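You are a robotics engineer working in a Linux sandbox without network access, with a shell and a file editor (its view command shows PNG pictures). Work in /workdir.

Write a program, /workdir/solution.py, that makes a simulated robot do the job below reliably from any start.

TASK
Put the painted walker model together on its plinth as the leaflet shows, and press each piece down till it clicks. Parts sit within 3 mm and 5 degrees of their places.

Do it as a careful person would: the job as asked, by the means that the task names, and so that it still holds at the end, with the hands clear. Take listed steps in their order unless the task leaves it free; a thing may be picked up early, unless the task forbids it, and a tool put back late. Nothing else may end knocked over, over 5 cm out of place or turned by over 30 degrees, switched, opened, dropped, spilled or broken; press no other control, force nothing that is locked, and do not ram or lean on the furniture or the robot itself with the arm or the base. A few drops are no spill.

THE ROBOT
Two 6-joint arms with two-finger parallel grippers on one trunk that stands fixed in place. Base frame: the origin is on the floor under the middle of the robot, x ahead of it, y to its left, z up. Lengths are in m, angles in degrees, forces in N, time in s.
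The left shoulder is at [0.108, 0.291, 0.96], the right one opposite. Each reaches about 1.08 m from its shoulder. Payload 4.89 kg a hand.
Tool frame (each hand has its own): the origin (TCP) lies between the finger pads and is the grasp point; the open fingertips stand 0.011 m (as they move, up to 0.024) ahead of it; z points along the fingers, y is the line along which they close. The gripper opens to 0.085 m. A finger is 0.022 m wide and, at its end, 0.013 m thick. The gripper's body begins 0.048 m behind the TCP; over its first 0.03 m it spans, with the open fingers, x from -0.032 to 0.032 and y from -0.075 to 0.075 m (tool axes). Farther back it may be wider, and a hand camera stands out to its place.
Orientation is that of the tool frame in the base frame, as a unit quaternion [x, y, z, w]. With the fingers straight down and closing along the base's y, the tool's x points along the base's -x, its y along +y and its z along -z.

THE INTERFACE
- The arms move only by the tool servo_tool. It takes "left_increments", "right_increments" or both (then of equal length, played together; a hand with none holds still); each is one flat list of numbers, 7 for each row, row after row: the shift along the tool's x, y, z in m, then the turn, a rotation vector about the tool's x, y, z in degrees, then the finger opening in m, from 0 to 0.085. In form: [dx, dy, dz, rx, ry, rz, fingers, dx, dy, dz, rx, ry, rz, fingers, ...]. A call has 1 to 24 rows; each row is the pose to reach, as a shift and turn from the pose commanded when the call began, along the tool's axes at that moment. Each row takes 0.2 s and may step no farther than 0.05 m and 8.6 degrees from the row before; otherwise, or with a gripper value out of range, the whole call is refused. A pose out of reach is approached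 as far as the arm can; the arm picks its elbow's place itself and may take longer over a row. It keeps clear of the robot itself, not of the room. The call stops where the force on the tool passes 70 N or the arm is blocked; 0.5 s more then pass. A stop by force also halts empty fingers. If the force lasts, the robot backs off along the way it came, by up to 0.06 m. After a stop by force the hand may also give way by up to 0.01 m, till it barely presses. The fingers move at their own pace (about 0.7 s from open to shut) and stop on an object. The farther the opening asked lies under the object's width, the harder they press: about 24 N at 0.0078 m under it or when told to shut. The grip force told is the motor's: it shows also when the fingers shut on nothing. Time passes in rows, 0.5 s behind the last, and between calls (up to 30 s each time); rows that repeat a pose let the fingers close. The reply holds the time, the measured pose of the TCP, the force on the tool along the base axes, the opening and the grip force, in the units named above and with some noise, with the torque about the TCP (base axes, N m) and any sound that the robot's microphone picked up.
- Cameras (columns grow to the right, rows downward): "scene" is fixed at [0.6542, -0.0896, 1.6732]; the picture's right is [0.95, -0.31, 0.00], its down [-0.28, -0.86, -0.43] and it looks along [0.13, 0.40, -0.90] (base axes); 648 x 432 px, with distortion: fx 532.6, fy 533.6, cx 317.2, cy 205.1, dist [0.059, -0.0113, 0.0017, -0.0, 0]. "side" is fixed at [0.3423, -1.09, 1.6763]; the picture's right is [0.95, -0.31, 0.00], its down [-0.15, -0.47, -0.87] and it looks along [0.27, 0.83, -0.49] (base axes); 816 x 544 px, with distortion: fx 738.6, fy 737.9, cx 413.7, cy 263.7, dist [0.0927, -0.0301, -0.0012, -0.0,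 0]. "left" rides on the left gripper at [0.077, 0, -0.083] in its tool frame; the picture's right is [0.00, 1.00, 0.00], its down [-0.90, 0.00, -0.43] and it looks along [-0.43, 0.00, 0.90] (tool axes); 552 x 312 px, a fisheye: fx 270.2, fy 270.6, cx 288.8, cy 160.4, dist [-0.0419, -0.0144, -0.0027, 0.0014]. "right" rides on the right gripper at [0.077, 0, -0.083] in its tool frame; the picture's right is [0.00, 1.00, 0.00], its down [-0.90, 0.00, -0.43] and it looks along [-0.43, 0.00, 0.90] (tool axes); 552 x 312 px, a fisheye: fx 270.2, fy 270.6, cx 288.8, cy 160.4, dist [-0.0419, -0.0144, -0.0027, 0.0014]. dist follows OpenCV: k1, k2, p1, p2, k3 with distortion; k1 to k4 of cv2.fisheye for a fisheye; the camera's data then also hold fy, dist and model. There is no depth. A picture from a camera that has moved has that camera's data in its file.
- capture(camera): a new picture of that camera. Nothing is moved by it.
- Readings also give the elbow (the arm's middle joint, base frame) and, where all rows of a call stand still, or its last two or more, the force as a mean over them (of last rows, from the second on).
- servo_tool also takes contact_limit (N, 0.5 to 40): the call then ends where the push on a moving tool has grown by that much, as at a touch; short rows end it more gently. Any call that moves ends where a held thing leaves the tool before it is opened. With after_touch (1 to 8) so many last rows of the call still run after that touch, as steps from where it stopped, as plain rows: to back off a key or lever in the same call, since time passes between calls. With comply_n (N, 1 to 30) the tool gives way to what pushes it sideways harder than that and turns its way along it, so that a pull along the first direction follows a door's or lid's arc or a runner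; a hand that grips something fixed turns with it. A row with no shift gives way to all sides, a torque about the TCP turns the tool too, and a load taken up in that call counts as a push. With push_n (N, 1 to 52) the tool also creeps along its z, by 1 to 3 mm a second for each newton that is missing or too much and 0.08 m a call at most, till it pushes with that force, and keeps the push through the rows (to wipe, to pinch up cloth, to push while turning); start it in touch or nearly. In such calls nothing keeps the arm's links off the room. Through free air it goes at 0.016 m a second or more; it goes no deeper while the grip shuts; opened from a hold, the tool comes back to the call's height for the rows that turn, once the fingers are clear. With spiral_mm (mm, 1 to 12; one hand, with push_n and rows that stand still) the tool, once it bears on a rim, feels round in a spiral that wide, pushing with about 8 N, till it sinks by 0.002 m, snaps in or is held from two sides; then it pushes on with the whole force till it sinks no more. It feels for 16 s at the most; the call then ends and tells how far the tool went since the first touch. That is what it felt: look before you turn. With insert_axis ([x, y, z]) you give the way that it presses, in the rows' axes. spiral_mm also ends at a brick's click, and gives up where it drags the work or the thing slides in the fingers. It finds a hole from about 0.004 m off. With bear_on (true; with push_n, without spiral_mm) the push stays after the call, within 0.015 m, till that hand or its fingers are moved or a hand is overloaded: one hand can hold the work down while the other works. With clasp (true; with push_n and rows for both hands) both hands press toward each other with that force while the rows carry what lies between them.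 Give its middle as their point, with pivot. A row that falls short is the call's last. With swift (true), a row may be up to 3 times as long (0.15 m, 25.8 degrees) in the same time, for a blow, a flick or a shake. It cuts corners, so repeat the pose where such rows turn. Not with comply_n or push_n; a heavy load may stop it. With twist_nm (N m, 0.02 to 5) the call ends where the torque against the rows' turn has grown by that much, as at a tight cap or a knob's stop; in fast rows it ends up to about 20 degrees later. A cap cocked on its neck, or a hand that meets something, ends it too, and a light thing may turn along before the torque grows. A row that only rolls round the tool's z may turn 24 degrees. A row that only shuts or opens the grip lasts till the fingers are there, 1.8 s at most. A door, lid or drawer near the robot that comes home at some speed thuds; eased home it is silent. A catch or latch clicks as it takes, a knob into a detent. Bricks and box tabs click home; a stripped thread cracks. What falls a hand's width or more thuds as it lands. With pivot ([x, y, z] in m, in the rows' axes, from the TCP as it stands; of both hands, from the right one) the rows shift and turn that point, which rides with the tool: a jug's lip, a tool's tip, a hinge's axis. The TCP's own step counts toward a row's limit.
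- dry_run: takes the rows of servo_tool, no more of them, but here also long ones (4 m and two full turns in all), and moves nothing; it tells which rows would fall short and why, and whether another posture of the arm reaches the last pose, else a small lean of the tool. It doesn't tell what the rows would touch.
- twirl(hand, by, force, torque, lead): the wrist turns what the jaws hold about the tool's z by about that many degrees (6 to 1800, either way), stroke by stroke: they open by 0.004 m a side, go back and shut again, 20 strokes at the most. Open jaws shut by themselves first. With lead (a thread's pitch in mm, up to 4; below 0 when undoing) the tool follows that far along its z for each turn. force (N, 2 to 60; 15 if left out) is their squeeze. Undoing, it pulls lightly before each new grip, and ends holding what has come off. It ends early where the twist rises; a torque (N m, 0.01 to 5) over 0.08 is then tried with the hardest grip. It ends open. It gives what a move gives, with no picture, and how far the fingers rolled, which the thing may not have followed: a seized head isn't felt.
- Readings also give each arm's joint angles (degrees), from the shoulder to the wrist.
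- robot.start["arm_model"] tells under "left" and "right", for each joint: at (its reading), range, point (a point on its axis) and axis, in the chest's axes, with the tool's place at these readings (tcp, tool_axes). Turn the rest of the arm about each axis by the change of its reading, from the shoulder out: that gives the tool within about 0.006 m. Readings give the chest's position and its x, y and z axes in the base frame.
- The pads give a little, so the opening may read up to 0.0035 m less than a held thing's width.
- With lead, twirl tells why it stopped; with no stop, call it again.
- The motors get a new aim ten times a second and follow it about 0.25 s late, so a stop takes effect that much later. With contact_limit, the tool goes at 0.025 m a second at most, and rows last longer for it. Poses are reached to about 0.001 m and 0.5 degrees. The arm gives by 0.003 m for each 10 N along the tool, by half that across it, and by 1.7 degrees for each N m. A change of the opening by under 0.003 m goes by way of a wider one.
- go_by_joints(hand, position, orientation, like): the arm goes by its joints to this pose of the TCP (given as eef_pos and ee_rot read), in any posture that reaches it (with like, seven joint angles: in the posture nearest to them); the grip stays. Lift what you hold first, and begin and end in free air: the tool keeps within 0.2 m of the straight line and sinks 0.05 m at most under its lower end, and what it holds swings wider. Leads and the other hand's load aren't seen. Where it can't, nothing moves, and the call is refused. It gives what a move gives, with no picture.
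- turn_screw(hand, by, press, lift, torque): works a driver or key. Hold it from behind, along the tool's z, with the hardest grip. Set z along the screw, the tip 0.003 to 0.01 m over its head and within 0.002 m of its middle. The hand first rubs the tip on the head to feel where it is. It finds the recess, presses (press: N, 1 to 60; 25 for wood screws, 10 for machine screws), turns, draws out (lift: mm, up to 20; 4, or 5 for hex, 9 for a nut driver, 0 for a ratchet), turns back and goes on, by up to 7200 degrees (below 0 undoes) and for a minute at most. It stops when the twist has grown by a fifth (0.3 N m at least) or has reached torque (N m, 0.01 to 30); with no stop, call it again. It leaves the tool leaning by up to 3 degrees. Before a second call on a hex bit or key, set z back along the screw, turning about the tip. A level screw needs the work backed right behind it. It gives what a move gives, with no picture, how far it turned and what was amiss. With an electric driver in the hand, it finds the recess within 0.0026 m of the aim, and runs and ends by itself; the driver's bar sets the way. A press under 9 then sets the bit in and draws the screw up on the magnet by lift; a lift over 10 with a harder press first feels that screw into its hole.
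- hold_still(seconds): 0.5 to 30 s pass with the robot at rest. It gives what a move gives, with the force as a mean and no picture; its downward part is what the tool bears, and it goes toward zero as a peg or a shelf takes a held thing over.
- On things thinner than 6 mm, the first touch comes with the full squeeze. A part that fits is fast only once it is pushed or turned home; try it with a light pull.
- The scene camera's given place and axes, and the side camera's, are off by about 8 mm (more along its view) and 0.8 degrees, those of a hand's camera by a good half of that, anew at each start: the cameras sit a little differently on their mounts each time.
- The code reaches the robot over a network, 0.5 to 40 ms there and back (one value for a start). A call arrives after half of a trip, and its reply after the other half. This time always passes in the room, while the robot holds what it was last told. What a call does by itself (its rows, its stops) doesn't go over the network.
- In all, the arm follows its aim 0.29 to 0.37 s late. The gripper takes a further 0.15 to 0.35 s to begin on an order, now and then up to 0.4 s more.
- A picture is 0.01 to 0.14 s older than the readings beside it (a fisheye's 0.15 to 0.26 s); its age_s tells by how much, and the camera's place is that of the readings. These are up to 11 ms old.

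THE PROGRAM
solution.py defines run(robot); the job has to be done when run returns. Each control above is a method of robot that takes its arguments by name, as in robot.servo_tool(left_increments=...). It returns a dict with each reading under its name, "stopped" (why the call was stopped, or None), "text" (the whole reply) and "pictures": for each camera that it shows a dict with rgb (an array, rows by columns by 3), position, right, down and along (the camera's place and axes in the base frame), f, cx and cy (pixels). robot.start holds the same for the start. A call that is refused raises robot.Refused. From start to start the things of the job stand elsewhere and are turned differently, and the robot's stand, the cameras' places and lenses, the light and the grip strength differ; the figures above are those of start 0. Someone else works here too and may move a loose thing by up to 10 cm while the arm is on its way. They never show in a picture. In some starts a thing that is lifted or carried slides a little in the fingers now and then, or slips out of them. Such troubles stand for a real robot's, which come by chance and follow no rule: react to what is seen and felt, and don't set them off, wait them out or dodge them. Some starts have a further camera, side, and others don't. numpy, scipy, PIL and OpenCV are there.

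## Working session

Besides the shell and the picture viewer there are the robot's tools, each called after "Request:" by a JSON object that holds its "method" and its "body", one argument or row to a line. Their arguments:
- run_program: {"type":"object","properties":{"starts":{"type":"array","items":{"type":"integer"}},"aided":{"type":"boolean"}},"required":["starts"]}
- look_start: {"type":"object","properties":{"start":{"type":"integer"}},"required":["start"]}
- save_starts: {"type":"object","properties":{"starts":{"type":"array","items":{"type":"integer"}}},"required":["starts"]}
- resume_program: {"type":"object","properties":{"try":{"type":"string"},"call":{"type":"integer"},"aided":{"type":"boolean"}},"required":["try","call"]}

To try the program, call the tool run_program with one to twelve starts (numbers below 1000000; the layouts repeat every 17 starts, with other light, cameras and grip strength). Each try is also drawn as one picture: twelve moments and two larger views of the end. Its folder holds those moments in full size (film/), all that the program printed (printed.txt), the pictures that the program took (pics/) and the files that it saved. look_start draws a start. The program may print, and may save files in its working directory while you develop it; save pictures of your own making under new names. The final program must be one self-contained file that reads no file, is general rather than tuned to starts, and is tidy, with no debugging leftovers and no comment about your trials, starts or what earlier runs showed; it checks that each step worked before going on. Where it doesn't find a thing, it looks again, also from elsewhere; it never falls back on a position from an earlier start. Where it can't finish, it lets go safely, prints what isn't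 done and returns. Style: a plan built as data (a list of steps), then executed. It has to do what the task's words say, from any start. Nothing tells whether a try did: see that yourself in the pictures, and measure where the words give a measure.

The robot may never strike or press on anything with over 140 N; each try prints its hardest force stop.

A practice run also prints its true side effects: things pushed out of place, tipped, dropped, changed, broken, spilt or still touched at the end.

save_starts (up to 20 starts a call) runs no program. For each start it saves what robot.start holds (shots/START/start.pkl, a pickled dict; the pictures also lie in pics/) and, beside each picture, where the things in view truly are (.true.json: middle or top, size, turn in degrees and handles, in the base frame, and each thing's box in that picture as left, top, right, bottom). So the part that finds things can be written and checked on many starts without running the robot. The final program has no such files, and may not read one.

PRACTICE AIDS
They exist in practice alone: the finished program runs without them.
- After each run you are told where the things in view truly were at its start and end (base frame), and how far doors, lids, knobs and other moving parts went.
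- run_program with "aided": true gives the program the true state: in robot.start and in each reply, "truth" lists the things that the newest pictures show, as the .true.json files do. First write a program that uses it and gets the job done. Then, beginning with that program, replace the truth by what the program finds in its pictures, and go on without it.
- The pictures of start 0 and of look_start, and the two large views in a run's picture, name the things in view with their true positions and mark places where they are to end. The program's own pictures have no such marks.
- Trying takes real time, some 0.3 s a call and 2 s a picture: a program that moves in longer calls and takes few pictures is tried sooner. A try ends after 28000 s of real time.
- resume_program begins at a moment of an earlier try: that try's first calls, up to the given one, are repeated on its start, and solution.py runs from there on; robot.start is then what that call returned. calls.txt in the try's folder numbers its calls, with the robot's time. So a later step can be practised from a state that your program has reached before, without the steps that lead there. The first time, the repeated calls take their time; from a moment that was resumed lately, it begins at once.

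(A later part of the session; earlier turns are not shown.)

```bash
cd /workdir; ls; ls dev src runs | head -120; wc -l src/*
```

```text
dev
pics
runs
shots
solution.py
src
start0
v
dev:
base.py
build.py
cache_011_start0.pkl
cache_011_start11.pkl
cache_011_start13.pkl
cache_011_start2.pkl
cache_012_start21.pkl
cache_012_start22.pkl
cache_012_start24.pkl
cache_012_start25.pkl
cache_012_start26.pkl
cache_012_start27.pkl
cache_012_start29.pkl
cache_012_start30.pkl
cache_013_start29.pkl
cache_013_start34.pkl
cache_013_start35.pkl
cache_013_start36.pkl
cache_013_start37.pkl
cache_013_start45.pkl
cache_013_start48.pkl
cache_013_start49.pkl
cache_013_start50.pkl
calib.py
cam.py
crops.py
data.py
drop_tail.py
edit.py
ev.py
find.pkl
fitm.py
fitted.json
fix11.npy
fix16.npy
geo.py
holds.pkl
holds2.pkl
hov.py
leaf.py
leaflets.pkl
lib.py
models.py
odd.py
rec_tail.py
recal_011_start0.pkl
recal_011_start11.pkl
recal_011_start13.pkl
recal_011_start2.pkl
recal_012_start21.pkl
recal_012_start22.pkl
recal_012_start24.pkl
recal_012_start25.pkl
recal_012_start26.pkl
recal_012_start27.pkl
recal_012_start29.pkl
recal_012_start30.pkl
recal_013_start29.pkl
recal_013_start34.pkl
recal_013_start35.pkl
recal_013_start36.pkl
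recal_013_start37.pkl
recal_013_start45.pkl
recal_013_start48.pkl
recal_013_start49.pkl
recal_013_start50.pkl
src_011
src_012
src_013
survey_fit.pkl
t_27.py
t_7.py
t_b.py
t_bal.py
t_cal.py
t_cal2.py
t_cal3.py
t_cal4.py
t_cal5.py
t_cal6.py
t_cal7.py
t_cock.py
t_conf.py
t_conf2.py
t_fall.py
t_find.py
t_fit.py
t_gen.py
t_hand.py
t_hem.py
t_hold.py
t_hold2.py
t_hold3.py
t_hover.py
t_hv.py
t_lay.py
t_leaf.py
t_leg.py
t_mem.py
t_plan.py
t_plinth.py
t_rank.py
t_size.py
t_surv.py
t_tone.py
t_tone2.py
t_tour.py
t_tries.py
t_var.py
tones.pkl

runs:
002_start8
003_start0
004_start11
004_start16
005_start11
005_start16
006_start11
   60 src/10_math.py
  143 src/20_shape.py
   82 src/30_parts.py
   83 src/35_kit.py
   33 src/40_hand.py
  228 src/50_view.py
  215 src/60_find.py
  145 src/70_arm.py
  300 src/80_room.py
  468 src/90_job.py
 1757 total
```

```bash
cd /workdir; cat src/10_math* src/20_shape* src/30_parts* src/35_kit*
```

```text
import contextlib
import itertools
from collections import Counter
from dataclasses import dataclass
from functools import cache, cached_property

import cv2
import numpy as np
from scipy.optimize import least_squares
from scipy.spatial import ConvexHull, cKDTree
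from scipy.spatial.distance import cdist
from scipy.spatial.transform import Rotation

X, Y, Z = np.eye(3)
inv = np.linalg.inv
norm = np.linalg.norm


# --------------------------------------------------------------------------------------
# Poses: 4 x 4 matrices, lengths in mm, angles in degrees
# --------------------------------------------------------------------------------------

def unit(v):
    return v / (norm(v, axis=-1, keepdims=True) + 1e-12)


def pose(position=(0, 0, 0), rotation=np.eye(3)):
    T = np.eye(4)
    T[:3, :3], T[:3, 3] = rotation, position
    return T


def turn(rotvec):
    return pose(rotation=cv2.Rodrigues(np.radians(np.asarray(rotvec, float)))[0])


def twist(six):
    """The pose given by a shift and a rotation vector."""
    return pose(six[:3]) @ turn(six[3:6])


def untwist(T):
    return np.r_[T[:3, 3], Rotation.from_matrix(T[:3, :3]).as_rotvec(degrees=True)]


def apply(T, points):
    return np.asarray(points) @ T[:3, :3].T + T[:3, 3]


def bearing(v):
    return np.degrees(np.arctan2(v[1], v[0]))


def angle(a, b):
    return np.degrees(np.arccos(np.clip(unit(a) @ unit(b), -1, 1)))


def lattice(*axes):
    return np.stack(np.meshgrid(*axes, indexing="ij"), -1).astype(float)


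# --------------------------------------------------------------------------------------
# Solids: a paint and a stack of rings of corners, convex as a whole
# --------------------------------------------------------------------------------------

def prism(paint, z0, z1, *corners):
    return paint, np.array([[(x, y, z) for x, y in corners] for z in (z0, z1)], float)


def box(paint, x0, x1, y0, y1, z0, z1):
    return prism(paint, z0, z1, (x0, y0), (x1, y0), (x1, y1), (x0, y1))


def block(paint, x, y, half_x, half_y, z0, z1):
    return box(paint, x - half_x, x + half_x, y - half_y, y + half_y, z0, z1)


def lathe(paint, x, y, *profile, sides=16):
    """A round solid about an upright axis; the profile lists (height, radius)."""
    a = np.arange(sides) * 2 * np.pi / sides
    ring = np.c_[np.cos(a), np.sin(a), 0 * a] * 2 / (1 + np.cos(np.pi / sides))
    return paint, np.array([ring * r + (x, y, z) for z, r in profile])


def rod(paint, start, end, radius, end_radius=None, sides=12):
    way = np.subtract(end, start)
    w = unit(way)
    u = unit(np.cross(w, Z if abs(w[2]) < 0.9 else X))
    rings = lathe(paint, 0, 0, (0, radius), (norm(way), end_radius or radius), sides=sides)[1]
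    return paint, rings @ [u, np.cross(w, u), w] + start


def tab(x, y, z, half_x, half_y):
    """A square stud with a chamfered top."""
    foot = block("stud", x, y, half_x, half_y, z, z + STUD - 2.5)[1]
    top = block("stud", x, y, half_x - 1.2, half_y - 1.2, z, z + STUD)[1][1:]
    return "stud", np.concatenate([foot, top])


def pin(x, y, z, radius):
    """A round stud with a chamfered top."""
    return lathe("stud", x, y, (z, radius), (z + STUD - 2.5, radius), (z + STUD, radius - 1), sides=10)


def moved(T, solid):
    return solid[0], apply(T, solid[1])


class Shape:
    """A rigid body made of convex solids, with its faces and points along its edges."""

    def __init__(self, solids):
        self.solids = solids
        normals, offsets, paints, edges, self.faces = [], [], [], [], []
        for paint, rings in solids:
            levels, sides, _ = rings.shape
            ahead = np.roll(rings, -1, 1)
            walls = np.cross(ahead[1:] - rings[:-1], rings[1:] - ahead[:-1]).reshape(-1, 3)
            caps = np.cross(rings[[0, -1]], ahead[[0, -1]]).sum(1)
            on_face = np.r_[rings[[0, -1], 0], rings[:-1].reshape(-1, 3)]
            n = unit(np.r_[caps, walls])
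            n *= np.sign(((on_face - rings.mean((0, 1))) * n).sum(1))[:, None]
            first = len(normals)
            face = first + np.r_[np.zeros(sides), 2 + np.arange(len(walls)), np.ones(sides)]
            face = face.astype(int).reshape(levels + 1, sides)
            for level, i in itertools.product(range(levels), range(sides)):
                edges.append((rings[level, i], ahead[level, i], face[level, i], face[level + 1, i]))
                if level < levels - 1:
                    edges.append((rings[level, i], rings[level + 1, i], face[level + 1, i - 1], face[level + 1, i]))
            self.faces.append(slice(first, first + len(n)))
            normals += list(n)
            offsets += list((n * on_face).sum(1))
            paints += [paint] * len(n)
        self.normals, self.offsets, self.paints = np.array(normals), np.array(offsets), np.array(paints + [""])
        self.corners = np.concatenate([rings.reshape(-1, 3) for _, rings in solids])
        self.middle = (self.corners.min(0) + self.corners.max(0)) / 2
        self.radius = norm(self.corners - self.middle, axis=1).max()

        start, end, left, right = map(np.array, zip(*edges))
        length = norm(end - start, axis=1)
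        count = np.maximum(1, np.round(length / 2)).astype(int)
        edge = np.repeat(np.arange(len(count)), count)
        share = np.concatenate([(np.arange(c) + 0.5) / c for c in count])
        self.edge_points = start[edge] + (end - start)[edge] * share[:, None]
        self.edge_ways = unit(end - start)[edge]
        self.edge_lengths = (length / count)[edge]
        self.edge_normals = self.normals[left[edge]], self.normals[right[edge]]

    def cast(self, origin, ways):
        """Distance to, and number of, the first face that each ray meets (inf and -1 for none)."""
        slope = (self.normals @ ways.T).astype(np.float32)
        slope[slope == 0] = 1e-9
        far = (self.offsets - self.normals @ origin).astype(np.float32)[:, None] / slope
        entry, leave = np.where(slope < 0, far, -np.inf), np.where(slope > 0, far, np.inf)
        distance, face = np.full(len(ways), np.inf), np.full(len(ways), -1)
        for own in self.faces:
            enter = entry[own].max(0)
            hit = np.flatnonzero((enter > 0) & (enter < np.minimum(leave[own].min(0), distance)))
            distance[hit], face[hit] = enter[hit], own.start + entry[own, hit].argmax(0)
        return distance, face

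    def clearance(self, points):
        """How far each point lies outside the shape (at the least); below 0 inside it."""
        beyond = self.normals @ points.T - self.offsets[:, None]
        return np.min([beyond[own].max(0) for own in self.faces], 0)

    def outline(self, eye):
        """The edges that show from a place: points, their directions, and weights."""
        rays = self.edge_points - eye
        left, right = self.edge_normals
        front_left, front_right = (left * rays).sum(1) < 0, (right * rays).sum(1) < 0
        i = np.flatnonzero((front_left != front_right) | (front_left & ((left * right).sum(1) < 0.6)))
        i = i[self.cast(eye, unit(rays[i]))[0] > norm(rays[i], axis=1) - 0.4]
        across = np.cross(unit(rays[i]), self.edge_ways[i])
        a, b = np.split(self.cast(eye, unit(np.r_[rays[i] + 0.6 * unit(across), rays[i] - 0.6 * unit(across)]))[1], 2)
        one_paint = self.paints[a] == self.paints[b]
        shows = ~one_paint | ((a >= 0) & ((self.normals[a] * self.normals[b]).sum(1) < 0.6))
        weights = norm(across, axis=1) * self.edge_lengths[i] * np.where(one_paint, 0.2, 0.5)
        return self.edge_points[i][shows], self.edge_ways[i][shows], weights[shows]

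    def skin(self, eye, pitch):
        """Points spread over what shows from a place, with their face numbers."""
        w = unit(self.middle - eye)
        u = unit(np.cross(w, X if abs(w[0]) < 0.7 else Y))
        span = np.arange(-self.radius, self.radius, pitch)
        ways = unit(self.middle - eye + lattice(span, span).reshape(-1, 2) @ [u, np.cross(w, u)])
        distance, face = self.cast(eye, ways)
        return eye + ways[face >= 0] * distance[face >= 0, None], face[face >= 0]

    @cached_property
    def centroid(self):
        spans = (np.arange(low + 0.5, high, 1.5) for low, high in zip(self.corners.min(0), self.corners.max(0)))
        points = lattice(*spans).reshape(-1, 3)
        return points[self.clearance(points) < 0].mean(0)

    @cached_property
    def cloud(self):
        """Points about 3 mm apart all over the surface."""
        eyes = self.middle + 2000 * unit(lattice(*[(-1, 1)] * 3).reshape(-1, 3))
        points = np.concatenate([self.edge_points] + [self.skin(eye, 3)[0] for eye in eyes])
        points = points[self.clearance(points) > -0.5]
        return points[np.unique(np.round(points / 3), axis=0, return_index=True)[1]]


# --------------------------------------------------------------------------------------
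# The kit. Each part stands on z = 0 and faces -y.
# --------------------------------------------------------------------------------------

STUD = 7.5
SAND = 21.2


def plinth():
    return [block("brown", 0, 0, 74.4, 59.4, 0, 16.7), block("sand", 0, 0, 69.3, 54.4, 16.7, SAND),
            tab(-20, 0, SAND, 3.5, 7), tab(20, 0, SAND, 7, 3.5),
            lathe("blue", 58.9, -42.6, (SAND, 9.9), (45, 9.9)),
            moved(pose((-54.8, -40, 0)) @ turn(13.4 * Z), block("clay", 0, 0, 10.2, 10.2, SAND, 40.2))]


def leg(paint):
    return [box(paint, -11.6, 11.6, -20.5, 13.8, 0, 10), block(paint, 0, 0, 8.1, 8.8, 10, 38.2),
            box(paint, -7.2, 7.2, -12.4, -9.3, 33, 47.7), block("iron", 0, 0, 6.7, 6.7, 38.2, 57.1),
            rod("steel", (-9.3, 0, 40.4), (9.3, 0, 40.4), 6.7), rod("iron", (-9, 0, 13.2), (9, 0, 13.2), 5.5),
            tab(0, 0, 57.1, 3.9, 3.9),
            *[box("iron", x - 2.5, x + 2.5, -24.6, -20.5, 0.4, 5) for x in (-8, 0, 8)],
            *[rod("steel", (x, 10, 10), (x, 8.2, 33), 1.3, sides=6) for x in (-4.5, 4.5)]]


def hip():
    return [block("iron", 0, 0, 29.5, 10.7, 0, 13), lathe("steel", 0, 0, (13, 10.5), (17.5, 10.5)),
            block("cream", 0, 0, 7.7, 12.4, 0.5, 12), rod("brass", (-31.2, 0, 6.5), (31.2, 0, 6.5), 5.3),
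            tab(0, 0, 17.3, 6.9, 4.4)]


def torso():
    return [block("green", 0, 0, 22.3, 16.5, 0, 37), tab(0, 0, 37.2, 7.9, 3.9),
            box("iron", -12.9, 12.9, -39.8, -16.5, 0.5, 5), tab(0, -29.7, 5.2, 5.9, 3.4),
            box("iron", -19.2, 19.2, 16.5, 39, 0.5, 5), tab(0, 29, 5.2, 9.8, 2.8),
            box("iron", -40.5, -22.3, -8.6, 8.6, 14, 21.5), tab(-32.8, 0, 21.3, 3, 5.4),
            box("iron", 22.3, 40.5, -8.6, 8.6, 14, 21.5), tab(32.8, 0, 21.3, 4.4, 3.4),
            box("red", -16.9, -13, -16.9, -16.5, 3.8, 35.7), box("yellow", 13, 16.9, -16.9, -16.5, 3.8, 35.7)]


def arm(side):
    x = 8.4 * side
    solids = [block("green", -1.05 * side, 0, 17.2, 9.7, 40.1, 50.9), pin(0.45 * side, 0, 50.9, 3.3),
              block("iron", x, 0, 5.5, 6.5, 14.8, 40.1), box("green", x - 9, x + 9, -31.7, 10.5, 0, 14.8),
              rod("steel", (x, -24.7, 14.8), (x, -7.6, 40.1), 1.2, sides=6),
              rod("brass", (x + 9 * side, 2, 7.7), (x + 10.7 * side, 2, 7.7), 5.3)]
    if side < 0:
        return solids + [rod("steel", (x, -31.7, 7.7), (x, -55.7, 7.7), 7.2, 0.3)]
    jaw = [[(3.2, -31.7), (8.7, -31.7), (10.8, -43.6), (6.2, -43.6)],
           [(6.2, -43.6), (10.8, -43.6), (3.8, -53), (2.8, -53)]]
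    return solids + [prism("steel", 3.9, 11.2, *[(x + k * a, b) for a, b in piece]) for piece in jaw for k in (-1, 1)]


def cockpit():
    return [block("cream", 0, 0, 11.7, 11.6, 0, 22.2), box("cyan", -8.6, 8.6, -11.8, -11.6, 11.8, 18.5),
            lathe("orange", 0, -2.7, (22.2, 4.9), (28.2, 4.7), (30.9, 3), (32.2, 1), sides=12)]


def engine():
    return [block("black", 0, 0, 20.5, 10, 0, 25), block("grille", 0, 0, 15.9, 10.4, 3, 20.4),
            pin(-12, 0, 25, 2.8), pin(12, 0, 25, 2.8)]


def pipe():
    return [lathe("copper", 0, 0, (0, 6.4), (22, 6.4)), lathe("copper", 0, 0, (22, 7.3), (23.5, 5.4)),
            lathe("copper", 0, 0, (23.5, 5.4), (35, 5.4)), lathe("copper", 0, 0, (35, 5.4), (37.4, 6.6)),
            lathe("black", 0, 0, (37.4, 4.4), (37.5, 4.4))]


def dome(paint):
    return [lathe(paint, 0, 0, (0, 13.8), (2, 13.8), (8, 12.9), (12, 10.9), (14.7, 6.5), (16, 3), sides=20)]


def pod():
    return [block("white", 0, 0, 16.5, 10.5, 0, 14.9), pin(0, 0, 15.1, 2.8),
            *[rod("red", (x, -12.7, 7.9), (x, 12.7, 7.9), 2.7, sides=8) for x in (-9.9, 0, 9.9)]]


def dish():
    return [lathe("iron", 0, 0, (0, 6.4), (11.1, 6.4)), lathe("steel", 0, 0, (11.1, 4), (19.4, 14), sides=20),
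            lathe("brass", 0, 0, (19.4, 0.7), (24.6, 1.5), sides=6)]



@dataclass(frozen=True)
class Grip:
    """Where the pads go on a standing part: about the upright through (x, y), down to the
    height `low`, closing along `bearing` (0 for x, 90 for y) till they are `width` apart."""
    bearing: float
    width: float
    low: float
    x: float = 0
    y: float = 0


@dataclass(frozen=True, eq=False)
class Rest:
    """One way in which a shape can lie on a table at z = 0."""
    pose: np.ndarray


UPRIGHT = Rest(np.eye(4))


@dataclass(frozen=True, eq=False)
class Kind:
    """A sort of part. It looks the same again after a turn by `period`; 0 if it is round."""
    name: str
    shape: Shape
    period: float
    grips: tuple = ()

    @cached_property
    def twins(self):
        return [turn(yaw * Z) for yaw in np.arange(0, 360, self.period or 15)]

    @cached_property
    def falls(self):
        """The ways in which the part can lie when it has fallen over: on those faces of its
        hull that bring its weight lower than any face near them does."""
        faces = ConvexHull(self.shape.corners).equations
        downs, heights = faces[:, :3], -faces @ np.r_[self.shape.centroid, 1]
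        taken, rests = [-Z], []
        for i in np.argsort(heights):
            lowest = heights[i] < heights[downs @ downs[i] > 0.94].min() + 0.01
            steady = (faces @ np.r_[self.shape.centroid + heights[i] * downs[i], 1]).max() < 0.01
            if lowest and steady and all(angle(apply(twin, downs[i]), down) > 20 for twin in self.twins for down in taken):
                taken.append(downs[i])
                down = downs[i] if self.period else np.array([norm(downs[i, :2]), 0, downs[i, 2]])
                T = turn(angle(down, -Z) * unit(np.cross(down + 1e-9 * X, -Z)))
                lying = apply(T, self.shape.corners)
                rests.append(Rest(pose(-np.r_[apply(T, self.shape.middle)[:2], lying[:, 2].min()]) @ T))
        return rests


LEG_GRIPS = Grip(0, 18, 27), Grip(90, 20, 20, y=-3)
ARM_GRIPS = Grip(90, 19.8, 36), Grip(0, 34.4, 40)
DOME_GRIPS = Grip(90, 27.5, 1.2),

PLINTH = Kind("plinth", Shape(plinth()), 360)
RED_LEG = Kind("red leg", Shape(leg("red")), 360, LEG_GRIPS)
YELLOW_LEG = Kind("yellow leg", Shape(leg("yellow")), 360, LEG_GRIPS)
HIP = Kind("hip block", Shape(hip()), 180, (Grip(90, 22, 2), Grip(0, 60, 2)))
TORSO = Kind("torso", Shape(torso()), 360, (Grip(90, 33.9, 15), Grip(0, 45, 30)))
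ENGINE = Kind("engine", Shape(engine()), 180, (Grip(0, 42, 5, y=3), Grip(90, 21, 3)))
COCKPIT = Kind("cockpit", Shape(cockpit()), 360, (Grip(0, 25, 4, y=-2), Grip(90, 25, 3)))
PIPE = Kind("exhaust pipe", Shape(pipe()), 0, (Grip(90, 13.6, 12),))
DRILL_ARM = Kind("drill arm", Shape(arm(-1)), 360, ARM_GRIPS)
CLAW_ARM = Kind("claw arm", Shape(arm(1)), 360, ARM_GRIPS)
RED_DOME = Kind("red dome", Shape(dome("red")), 0, DOME_GRIPS)
YELLOW_DOME = Kind("yellow dome", Shape(dome("yellow")), 0, DOME_GRIPS)
POD = Kind("signal pod", Shape(pod()), 180, (Grip(0, 33.9, 4), Grip(90, 22, 2)))
DISH = Kind("radar dish", Shape(dish()), 0, (Grip(90, 27.8, 6),))

# The leaflet: each part in its turn, with its place on the plinth.
LEAFLET = [
    (RED_LEG, (-20, 0, 22.2)), (YELLOW_LEG, (20, 0, 22.2)),
    (HIP, (0, 0, 80.4)),
    (TORSO, (0, 0, 98.5)),
    (ENGINE, (0, 29, 104.5)), (COCKPIT, (0, -30, 104.5)),
    (PIPE, (-12, 29, 130.3)), (PIPE, (12, 29, 130.3)),
    (DRILL_ARM, (-43.5, 0, 80.5)), (CLAW_ARM, (43.5, 0, 80.5)),
    (RED_DOME, (-44, 0, 132.5)), (YELLOW_DOME, (44, 0, 132.5)),
    (POD, (0, 0, 136.6)), (DISH, (0, 0, 152.6)),
]
```

```bash
cd /workdir; cat src/40_hand* src/50_view* src/60_find*
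```

```text
# --------------------------------------------------------------------------------------
# The gripper, in its tool frame
# --------------------------------------------------------------------------------------

def fingertip(opening):
    """How far the fingertips stand ahead of the TCP; they swing forward as they close."""
    return np.sqrt(57.15 ** 2 - (opening / 2 - 5.5) ** 2) - 32.9


@cache
def gripper(opening):
    inner, tip = opening / 2, fingertip(opening)
    link = prism("", -19.5, 19.5, (-88, 6), (-88, 19), (tip - 41, inner + 14), (tip - 41, inner - 1))
    finger = [box("", -11, 11, inner, inner + 7.5, tip - 37.5, tip),
              box("", -11, 11, inner + 7.5, inner + 13.5, tip - 40, tip - 6),
              box("", -14, 14, inner + 5, inner + 31, tip - 58, tip - 41),
              box("", -14, 14, 54, 78, -98, -36),
              ("", link[1][..., ::-1])]
    return Shape(finger + [moved(turn(180 * Z), solid) for solid in finger] + [block("", 0, 0, 20, 42, -100, -49)])



@cache
def whole_hand(opening):
    """All that can touch things: the gripper, the sloping backs of its fingers, camera, plug and wrist."""
    inner, tip = opening / 2, fingertip(opening)
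    outline = prism("", -13, 13, (tip - 6, inner + 7), (tip - 6, inner + 13), (tip - 28, inner + 33),
                    (tip - 58, inner + 33), (tip - 58, inner + 7))
    back = "", outline[1][..., ::-1]
    return Shape(gripper(opening).solids + [
        back, moved(turn(180 * Z), back), box("", 30, 100, -22, 22, -122, -83), box("", -56, -30, -22, 22, -127, -85),
        lathe("", 0, 0, (-190, 46), (-98, 46), sides=8), lathe("", 0, 0, (-300, 62), (-180, 62), sides=8)])

# --------------------------------------------------------------------------------------
# Pictures
# --------------------------------------------------------------------------------------

def camera_pose(picture):
    axes = Rotation.from_matrix(np.column_stack([picture[k] for k in ("right", "down", "along")]))
    return pose(1000 * np.asarray(picture["position"]), axes.as_matrix())


class View:
    """A picture and its camera. `hand` is the (shape, pose) of the fingers that show in it."""

    def __init__(self, picture, told=None, hand=None, balance=1):
        self.rgb, self.hand, self.balance = picture["rgb"], hand, balance
        self.focal = np.array([picture["f"], picture["fy"]])
        self.centre = np.array([picture["cx"], picture["cy"]])
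        self.dist = np.asarray(picture["dist"], float)
        self.fisheye = picture["model"] == "fisheye"
        self.told = camera_pose(picture) if told is None else told
        self.remount(np.zeros(6))

    def remount(self, mount):
        """Correct the camera's told place by a shift and turn in its own axes."""
        self.pose = self.told @ twist(mount)
        self.eye = self.pose[:3, 3]

    def bend(self, t):
        k, t2 = self.dist, t * t
        return 1 + t2 * (k[0] + t2 * (k[1] + t2 * (k[2] + t2 * k[3])))

    def project(self, points):
        q = (points - self.eye) @ self.pose[:3, :3]
        if self.fisheye:
            r = np.hypot(q[..., 0], q[..., 1]) + 1e-9
            t = np.minimum(np.arctan2(r, q[..., 2]), 1.5)
            xy = q[..., :2] * (t * self.bend(t) / r)[..., None]
        else:
            k = self.dist
            a, b = np.moveaxis(np.clip(q[..., :2] / np.maximum(q[..., 2:], 1e-6), -1, 1), -1, 0)
            r2 = a * a + b * b
            g = 1 + r2 * (k[0] + r2 * (k[1] + r2 * k[4])) + 2 * (k[2] * b + k[3] * a)
            xy = np.stack([a * g + k[3] * r2, b * g + k[2] * r2], -1)
        return xy * self.focal + self.centre

    def on_level(self, pixels, z):
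        """Where the rays through these pixels of a fisheye meet a level plane."""
        xy = (pixels - self.centre) / self.focal
        t = r = norm(xy, axis=-1, keepdims=True) + 1e-9
        for _ in range(8):
            t = r / self.bend(t)
        rays = np.concatenate([xy * np.sin(t) / r, np.cos(t)], -1) @ self.pose[:3, :3].T
        return self.eye + rays * (z - self.eye[2]) / rays[..., 2:]

    @cached_property
    def smooth(self):
        return cv2.GaussianBlur(self.rgb.astype(np.float32), (0, 0), 0.6)

    def colours(self, pixels):
        return read(self.smooth, pixels) * np.float32(self.balance)

    @cached_property
    def streaks(self):
        return streaks(self.smooth, 0.02)

    @cached_property
    def busy(self):
        """1 where the picture is crowded with edges, as on things and not on the bare table."""
        light = cv2.GaussianBlur(np.log(self.smooth + 20), (0, 0), 0.8)
        slope = norm(np.dstack([cv2.Sobel(light, -1, *order, scale=1 / 8) for order in ((1, 0), (0, 1))]), axis=2)
        disc = cv2.getStructuringElement(cv2.MORPH_ELLIPSE, (15, 15))
        return cv2.morphologyEx((slope > 0.035).astype(np.uint8), cv2.MORPH_CLOSE, disc)

    @cached_property
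    def frame(self):
        """1 where the lens gives a picture."""
        mask = np.zeros(self.rgb.shape[:2], np.uint8)
        mask[3:-3, 3:-3] = 1
        if self.fisheye:
            rows, columns = np.indices(mask.shape)
            mask[np.hypot(columns - mask.shape[1] / 2, rows - mask.shape[0] / 2) > 0.47 * mask.shape[1]] = 0
        return mask

    @cached_property
    def free(self):
        """1 where the picture shows the room, and not the camera's own hand."""
        mask = self.frame.copy()
        if self.hand:
            shape, T = self.hand
            for _, rings in shape.solids:
                corners = apply(T, rings.reshape(-1, 3))
                pixels = self.project((corners[:, None] + corners).reshape(-1, 3) / 2)
                cv2.fillConvexPoly(mask, cv2.convexHull(np.round(pixels).astype(np.int32)), 0)
        return cv2.erode(mask, np.ones((9, 9), np.uint8))

    def shows(self, points, others=()):
        """Which points lie in the picture, hidden neither by the hand nor by other (shape, pose)."""
        shown = read(self.frame, self.project(points)[None], cv2.INTER_NEAREST)[0] > 0
        rays = points - self.eye
        depth, ways = norm(rays, axis=1), unit(rays)
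        for shape, T in [*others, *filter(None, [self.hand])]:
            near = shown & (norm(np.cross(ways, apply(T, shape.middle) - self.eye), axis=1) < shape.radius)
            if near.any():
                shown[near] = shape.cast(apply(inv(T), self.eye), ways[near] @ T[:3, :3])[0] > depth[near] - 1
        return shown


def read(image, pixels, interpolation=cv2.INTER_LINEAR):
    return cv2.remap(image, pixels.astype(np.float32), None, interpolation)


def white_balance(views, site):
    """The gains that give the plinth's sand its own colour and brightness."""
    sand = apply(site, lattice(np.arange(-35, 36, 2), np.arange(18, 45, 2), [SAND])[:, :, 0])
    seen = np.concatenate([read(view.rgb, view.project(sand)).reshape(-1, 3) for view in views])
    return np.divide((183, 153, 110), np.maximum(np.median(seen, 0), 20))


def calibrate(views, site):
    """Find how a hand's camera really sits on its mount: so that all its pictures show the grains
    of the plinth's sand in the same places. Gives its shift and turn, and the sand's rise."""
    pitch, half = 0.5, 14
    grid = lattice(np.arange(-95, 95, pitch), np.arange(-85, 85, pitch), [SAND])[:, :, 0]
    spots = [(round((x + 95) / pitch), round((y + 85) / pitch))
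             for x in range(-54, 55, 12) for y in range(-42, 43, 12)
             if not (abs(x) > 40 and y < -20) and not (abs(x) < 36 and abs(y) < 14)]
    ground = apply(site, grid)
    guess = np.zeros(7)
    for reach in (30, 6, 2):
        grains = []
        for view in views:
            view.remount(guess)
            grey = read(view.smooth, view.project(ground + guess[6] * Z), cv2.INTER_CUBIC).mean(2)
            grains.append(cv2.GaussianBlur(grey, (0, 0), 1) - cv2.GaussianBlur(grey, (0, 0), 4))
        matches = []
        for (i, first), (j, second) in itertools.combinations(enumerate(views), 2):
            pairs = []
            for a, b in spots:
                wide = half + reach
                fit = cv2.matchTemplate(grains[j][a - wide:a + wide + 1, b - wide:b + wide + 1],
                                        grains[i][a - half:a + half + 1, b - half:b + half + 1], cv2.TM_CCOEFF_NORMED)
                _, best, _, (c, r) = cv2.minMaxLoc(fit)
                if best > 0.6 and 0 < min(c, r) and max(c, r) < 2 * reach:
                    shift = r + summit(*fit[r - 1:r + 2, c]) - reach, c + summit(*fit[r, c - 1:c + 2]) - reach, 0
                    pairs.append(apply(site, grid[a, b] + pitch * np.array([(0, 0, 0), shift])) + guess[6] * Z)
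            if pairs:
                here, there = np.array(pairs).transpose(1, 0, 2)
                matches.append((first, first.project(here), second, second.project(there)))
        if sum(len(match[1]) for match in matches) < 40:
            return None

        def misfit(six_and_level):
            for view in views:
                view.remount(six_and_level)
            z = ground[0, 0, 2] + six_and_level[6]
            gaps = [(one.on_level(p, z) - other.on_level(q, z))[:, :2].ravel() for one, p, other, q in matches]
            return np.r_[np.concatenate(gaps), six_and_level * (0.05, 0.05, 0.05, 0.4, 0.4, 0.4, 0.05)]

        guess = least_squares(misfit, guess, loss="cauchy", f_scale=1 if reach > 6 else 0.25).x
    for view in views:
        view.remount(guess)
    return guess


def summit(before, peak, after):
    """Where a parabola through three samples peaks, counted from the middle one."""
    return 0.5 * (before - after) / np.minimum(before - 2 * peak + after, -1e-9)


def trace(view, points, ways, reach):
    """Look for an edge within `reach` pixels across each model edge. Gives the change of the
    pixel distance per mm that the point moves, that distance, and the edge's contrast."""
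    pixels = view.project(points)
    per_mm = np.stack([view.project(points + 0.01 * axis) - pixels for axis in (X, Y, Z)], 1) / 0.01
    along = unit(np.einsum("ij,ijk->ik", ways, per_mm))
    across = along[:, ::-1] * (-1, 1)
    steps = np.arange(-reach - 1, reach + 1.01, 0.5)
    line = pixels[:, None] + steps[:, None] * across[:, None]
    profile = sum(read(view.smooth, line + k * along[:, None], cv2.INTER_CUBIC) for k in (-1, 0, 1)) / 3
    slope = norm(profile[:, 2:] - profile[:, :-2], axis=2)
    inner, steps = slope[:, 1:-1], steps[2:-2]
    peaks = (inner >= slope[:, 2:]) & (inner > slope[:, :-2])
    appeal = peaks * np.sqrt(inner) * np.exp(-0.5 * (steps / (0.6 * reach)) ** 2)
    best, each = appeal.argmax(1), np.arange(len(points))
    found = peaks[each, best]
    offset = steps[best] + 0.5 * summit(*(slope[each, best + k] for k in range(3)))
    return np.einsum("ijk,ik->ij", per_mm, across), np.where(found, offset, 0), found * inner[each, best]


def edges_in(view, shape, T, others):
    points, ways, weights = shape.outline(apply(inv(T), view.eye))
    points = apply(T, points)
    shown = view.shows(points, others) if len(points) else []
    return points[shown], ways[shown] @ T[:3, :3].T, weights[shown]


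def around(pitch, rings=1):
    """Shifts on a square grid, as starts for `align`."""
    steps = pitch * np.arange(-rings, rings + 1)
    return lattice(steps, steps, *[[0]] * 4).reshape(-1, 6)


def align(shape, T, views, others, doubt, pivot=None, starts=around(0, 0)):
    """Move a shape from the pose T till its edges lie on those in the pictures. `doubt` tells how
    far it may be off in each shift and turn, in the axes of `pivot` (level, if not given); the
    search begins at each of `starts`, and the best fit is taken."""
    pivot = pose(apply(T, shape.middle)) if pivot is None else pivot
    edges = [(view, *edges_in(view, shape, T, others)) for view in views]
    edges = [edge for edge in edges if len(edge[1])]
    stiffness, fits = 1 / np.square(doubt), [(-np.inf, np.zeros(6))]
    for change in np.array(starts if edges else [], float):
        for reach in (4, 3, 2.5, 2, 2):
            move, terms = pivot @ twist(change) @ inv(pivot), []
            for view, points, ways, weights in edges:
                points = apply(move, points)
                gain, offsets, contrast = trace(view, points, ways @ move[:3, :3].T, reach)
                gain, lever = gain @ pivot[:3, :3], apply(inv(pivot), points) - change[:3]
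                terms.append((np.c_[gain, np.radians(np.cross(lever, gain))], offsets, weights * np.minimum(contrast / 20, 1)))
            rows, offsets, weights = map(np.concatenate, zip(*terms))
            step = np.zeros(6)
            for slack in (0.5, 0.35, 0.25, 0.25):
                trust = weights / (1 + ((offsets - rows @ step) / (slack * reach)) ** 2)
                step = np.linalg.solve(rows.T @ (rows * trust[:, None]) + np.diag(stiffness),
                                       rows.T @ (trust * offsets) - stiffness * change)
            change += step
        fits.append((trust.sum() - stiffness @ change ** 2, change))
    #@ globals()['FITS'] = fits
    return pivot @ twist(max(fits, key=lambda fit: fit[0])[1]) @ inv(pivot) @ T

# --------------------------------------------------------------------------------------
# Finding things
# --------------------------------------------------------------------------------------

# Each paint: redness and its spread, yellowness and its spread, brightness when facing up.
PAINTS = {
    "sand": (18, 6, 35, 7, 140), "brown": (14, 9, 16, 11, 95), "clay": (37, 8, 45, 8, 105),
    "blue": (-19, 10, -42, 16, 145), "red": (88, 22, 53, 14, 105), "yellow": (20, 12, 76, 17, 185),
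    "green": (-19, 7, 25, 8, 112), "cream": (8, 6, 22, 8, 195), "orange": (52, 16, 75, 16, 160),
    "cyan": (-16, 12, -5, 14, 145), "black": (2, 6, 2, 7, 76), "grille": (20, 10, 52, 20, 130),
    "iron": (-1, 6, 2, 7, 95), "steel": (2, 6, 5, 7, 140), "stud": (1, 6, 4, 7, 195),
    "copper": (42, 13, 46, 14, 135), "white": (0, 5, 1, 7, 245), "brass": (19, 10, 55, 18, 125),
}


def tones(rgb):
    """Redness, yellowness and log brightness."""
    r, g, b = np.moveaxis(rgb, -1, 0)
    light = (r + g + b) / 3
    return 100 * (r - g) / (light + 20), 100 * ((r + g) / 2 - b) / (light + 20), np.log(light + 1)


def likeness(tone, paint, facing_up):
    """From 0 to 1: how much these tones look like the paint, on a top (1) or on a side (0)."""
    red, red_spread, yellow, yellow_spread, light = PAINTS[paint]
    shade = np.abs(tone[2] - np.log(light * (0.55 + 0.45 * facing_up), dtype=np.float32))
    return np.exp(-0.5 * (((tone[0] - red) / red_spread) ** 2 + ((tone[1] - yellow) / yellow_spread) ** 2
                          + (np.maximum(shade - 0.15, 0) / 0.3) ** 2))


def streaks(image, faint):
    """Cosine and sine of twice the direction in which the image changes; near 0 where the change
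    is faint beside the brightness."""
    dx, dy = (cv2.Sobel(np.log(image + 20), -1, *order, scale=1 / 8) for order in ((1, 0), (0, 1)))
    xx, yy, xy = (cv2.transform(product, np.ones((1, 3))) for product in (dx * dx, dy * dy, dx * dy))
    return np.dstack([xx - yy, 2 * xy]) / (xx + yy + faint ** 2)[..., None]


def rate(shape, T, views, others):
    """From 0 to 1: how well the pictures show this shape's edges and paints at the pose T."""
    edges, colours = np.zeros(2), {}
    for view in views:
        points, ways, weights = edges_in(view, shape, T, others)
        if not len(points):
            continue
        sharpness = (200 / norm(apply(T, shape.middle) - view.eye)) ** 2
        pixels = view.project(points)
        u, v = unit(view.project(points + 0.1 * ways) - pixels).T
        response = (read(view.streaks, pixels[None])[0] * np.c_[v * v - u * u, -2 * u * v]).sum(1)
        edges += sharpness * np.array([weights @ response, weights.sum()])

        points, faces = shape.skin(apply(inv(T), view.eye), max(2, shape.radius / 16))
        shown = view.shows(apply(T, points), others)
        if shown.any():
            tone = np.array(tones(view.colours(view.project(apply(T, points[shown]))[None])[0]))
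            paints, up = shape.paints[faces[shown]], np.clip(shape.normals[faces[shown]] @ T[2, :3], 0, 1)
            for paint in set(paints):
                own = paints == paint
                sums = np.array([likeness(tone[:, own], paint, up[own]).sum(), own.sum()])
                colours[paint] = colours.get(paint, 0) + sharpness * sums
    if not colours:
        return 0.0
    matched, area = np.array(list(colours.values())).T
    colour = np.exp(np.average(np.log(0.05 + 0.95 * matched / area), weights=np.sqrt(area)))
    return float(np.sqrt(max(edges[0] / edges[1], 0) * colour))


class Overview:
    """Pictures merged on level slices over a stretch of the table, to search it densely."""

    def __init__(self, views, site, half_size, pitch=2.0):
        self.views, self.axes, self.pitch, self.slices = views, pose(rotation=site[:3, :3]), pitch, {}
        self.grid = apply(site, lattice(*(np.arange(-half, half, pitch) for half in half_size), [0])[:, :, 0])

    def slice(self, level):
        """For the slice at this height: the merged streaks, and the cells, shares and tones of
        the samples that the views give of it. Near and steep views count the most."""
        if level not in self.slices:
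            images, weights = [], []
            for view in self.views:
                pixels, rays = view.project(self.grid + level * Z), view.eye - self.grid - level * Z
                quality = rays[..., 2] / np.einsum("...i,...i", rays, rays)
                weights.append(read(view.free, pixels, cv2.INTER_NEAREST) * quality * quality * quality)
                images.append(view.colours(pixels))
            shares = (np.array(weights) / (sum(weights) + 1e-15)).astype(np.float32)
            merged = sum(share[..., None] * streaks(image, 0.035) for share, image in zip(shares, images))
            counts = shares > 0.08
            cells = (np.flatnonzero(counts) % shares[0].size).astype(np.int32)
            self.slices[level] = merged, cells, shares[counts], tones(np.array(images)[counts])
        return self.slices[level]

    def paint(self, level, paint, facing_up):
        merged, cells, shares, tone = self.slice(level)
        sums = np.bincount(cells, shares * likeness(tone, paint, facing_up), merged.size // 2)
        return sums.astype(np.float32).reshape(merged.shape[:2])

    def guesses(self, shape, rest, turns, count):
        """The likeliest poses of a shape that lies as `rest` says, turned by up to `turns` degrees."""
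        (spots, paints, ups), (marks, ways) = template(shape, rest)
        rim = int(2 * shape.radius / self.pitch)

        def padded(image):
            return cv2.copyMakeBorder(image, rim, rim, rim, rim, cv2.BORDER_CONSTANT)

        def shifted(image, point):
            a, b = rim + np.round(point[:2] / self.pitch).astype(int)
            return image[a:a + self.grid.shape[0], b:b + self.grid.shape[1]]

        keys = [(4 * round(spot[2] / 4), paint, up) for spot, paint, up in zip(spots, paints, ups)]
        amounts = Counter(paints.tolist())
        paint_maps = {key: padded(self.paint(*key)) for key in set(keys)}
        levels = [4 * round(mark[2] / 4) for mark in marks]
        edge_maps = {level: cv2.split(padded(self.slice(level)[0])) for level in set(levels)}
        yaws = np.arange(0, max(turns, 1), min(15, 150 * self.pitch / shape.radius))
        scores = []
        for yaw in yaws:
            R = turn(yaw * Z)
            matched = dict.fromkeys(amounts, 0)
            for key, spot in zip(keys, apply(R, spots)):
                matched[key[1]] += shifted(paint_maps[key], spot)
            colour = np.exp(sum(np.log(0.05 + matched[paint] / amount) * amount for paint, amount in amounts.items()) / len(spots))
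            edge = sum(shifted(edge_maps[level][0], mark) * float(u * u - v * v)
                       - shifted(edge_maps[level][1], mark) * float(2 * u * v)
                       for level, mark, (u, v, _) in zip(levels, apply(R, marks), apply(R, ways)))
            scores.append(colour * np.maximum(edge, 0) / len(marks))
        scores, found = np.array(scores), []
        while len(found) < count and scores.max() > 0:
            k, a, b = np.unravel_index(scores.argmax(), scores.shape)
            found.append((scores[k, a, b], pose(self.grid[a, b]) @ self.axes @ turn(yaws[k] * Z) @ rest.pose))
            gap = np.abs(yaws - yaws[k])
            scores[np.minimum(gap, turns - gap) < 35, max(a - 6, 0):a + 7, max(b - 6, 0):b + 7] = 0
        return found


@cache
def template(shape, rest):
    """Some points on a lying shape's paints and on its edges, as they show from above."""
    lying = Shape([moved(rest.pose, solid) for solid in shape.solids])
    eyes = lying.middle + 400 * np.array([Z] + [apply(turn(a * Z), (0.5, 0, 0.87)) for a in range(15, 360, 60)])
    spots, faces = map(np.concatenate, zip(*(lying.skin(eye, lying.radius / 14) for eye in eyes)))
    _, paint, amount = np.unique(lying.paints[faces], return_inverse=True, return_counts=True)
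    order = np.argsort(paint, kind="stable")
    i = order[spread(amount[paint[order]] ** -0.3, 48)]
    marks, ways, weights = lying.outline(lying.middle + 2000 * Z)
    j = spread(weights, 48)
    return ((spots[i], lying.paints[faces[i]], (lying.normals[faces[i], 2] > 0.7).astype(int)),
            (marks[j], unit(ways[j] * (1, 1, 0))))


def spread(weights, count):
    """So many indices, evenly spread by weight."""
    return np.searchsorted(np.cumsum(weights), (np.arange(count) + 0.5) / count * weights.sum())


ON_TABLE = 4, 4, 0.01, 0.01, 0.01, 8
ASKEW = 4, 4, 2, 6, 6, 8


@dataclass(eq=False)
class Sighting:
    """A pose at which the pictures may show a part, how far that may be off, and how well they do."""
    kind: Kind
    pose: np.ndarray
    doubt: tuple = ON_TABLE
    rating: float = 0

    @property
    def middle(self):
        return apply(self.pose, self.kind.shape.middle)

    def agrees(self, T, shift, degrees):
        """Whether the part at the pose T would be within so many mm and degrees of this one."""
        between = inv(T) @ self.pose
        spin = bearing(between[:3, 0]) + self.kind.period / 2
        spin = spin % self.kind.period - self.kind.period / 2 if self.kind.period else 0
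        return norm(between[:3, 3]) < shift and max(angle(between[:3, 2], Z), abs(spin)) < degrees

    def overlaps(self, shape, T):
        if norm(self.middle - apply(T, shape.middle)) > self.kind.shape.radius + shape.radius:
            return False
        return np.mean(shape.clearance(apply(inv(T) @ self.pose, self.kind.shape.cloud[::5])) < 0) > 0.03

    def examine(self, views, others, starts=around(0, 0)):
        """Refine the pose and the rating with the nearest views."""
        views = sorted((view for view in views if view.shows(self.middle[None], others)[0]),
                       key=lambda view: norm(view.eye - self.middle))[:4]
        self.pose = align(self.kind.shape, self.pose, views, others, self.doubt, starts=starts)
        self.rating = rate(self.kind.shape, self.pose, views, others)
        return self


def leaflet_in(views, plinth):
    """The foot of the leaflet, as a pose with its x along it: the long line behind the plinth
    beyond which the table turns to bright paper."""
    lines = [plinth @ turn(yaw * Z) @ pose(y * Y) for yaw in np.arange(-30, 30, 1.5) for y in range(200, 450, 3)]
    marks = lattice((4, -4), np.arange(-150, 151, 15), [0])[:, :, 0, (1, 0, 2)].reshape(-1, 3)
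    points, rises = np.array([apply(T, marks) for T in lines]), []
    for view in views:
        pixels = view.project(points)
        blue = np.where(read(view.free, pixels, cv2.INTER_NEAREST), np.log(read(view.smooth, pixels)[..., 2] + 20), np.nan)
        rises.append(np.subtract(*np.split(blue, 2, axis=1)))
    rises = np.hstack(rises)
    return lines[np.argmax(np.nansum(np.clip(rises, -0.15, 0.15), 1) / (np.isfinite(rises).sum(1) + 20))]


def clutter_in(views, site, half_size):
    """Points above the table that every view shows as busy: things that are not of the kit."""
    grid = apply(site, lattice(*(np.arange(-half, half, 4) for half in half_size), np.arange(12, 105, 10)))
    seen = busy = 0
    for view in views:
        pixels = view.project(grid.reshape(len(grid), -1, 3))
        free = read(view.free, pixels, cv2.INTER_NEAREST)
        seen, busy = seen + free, busy + free * read(view.busy, pixels, cv2.INTER_NEAREST)
    return grid[np.cumprod(((seen > 1) & (busy == seen)).reshape(grid.shape[:3]), 2) > 0]
```

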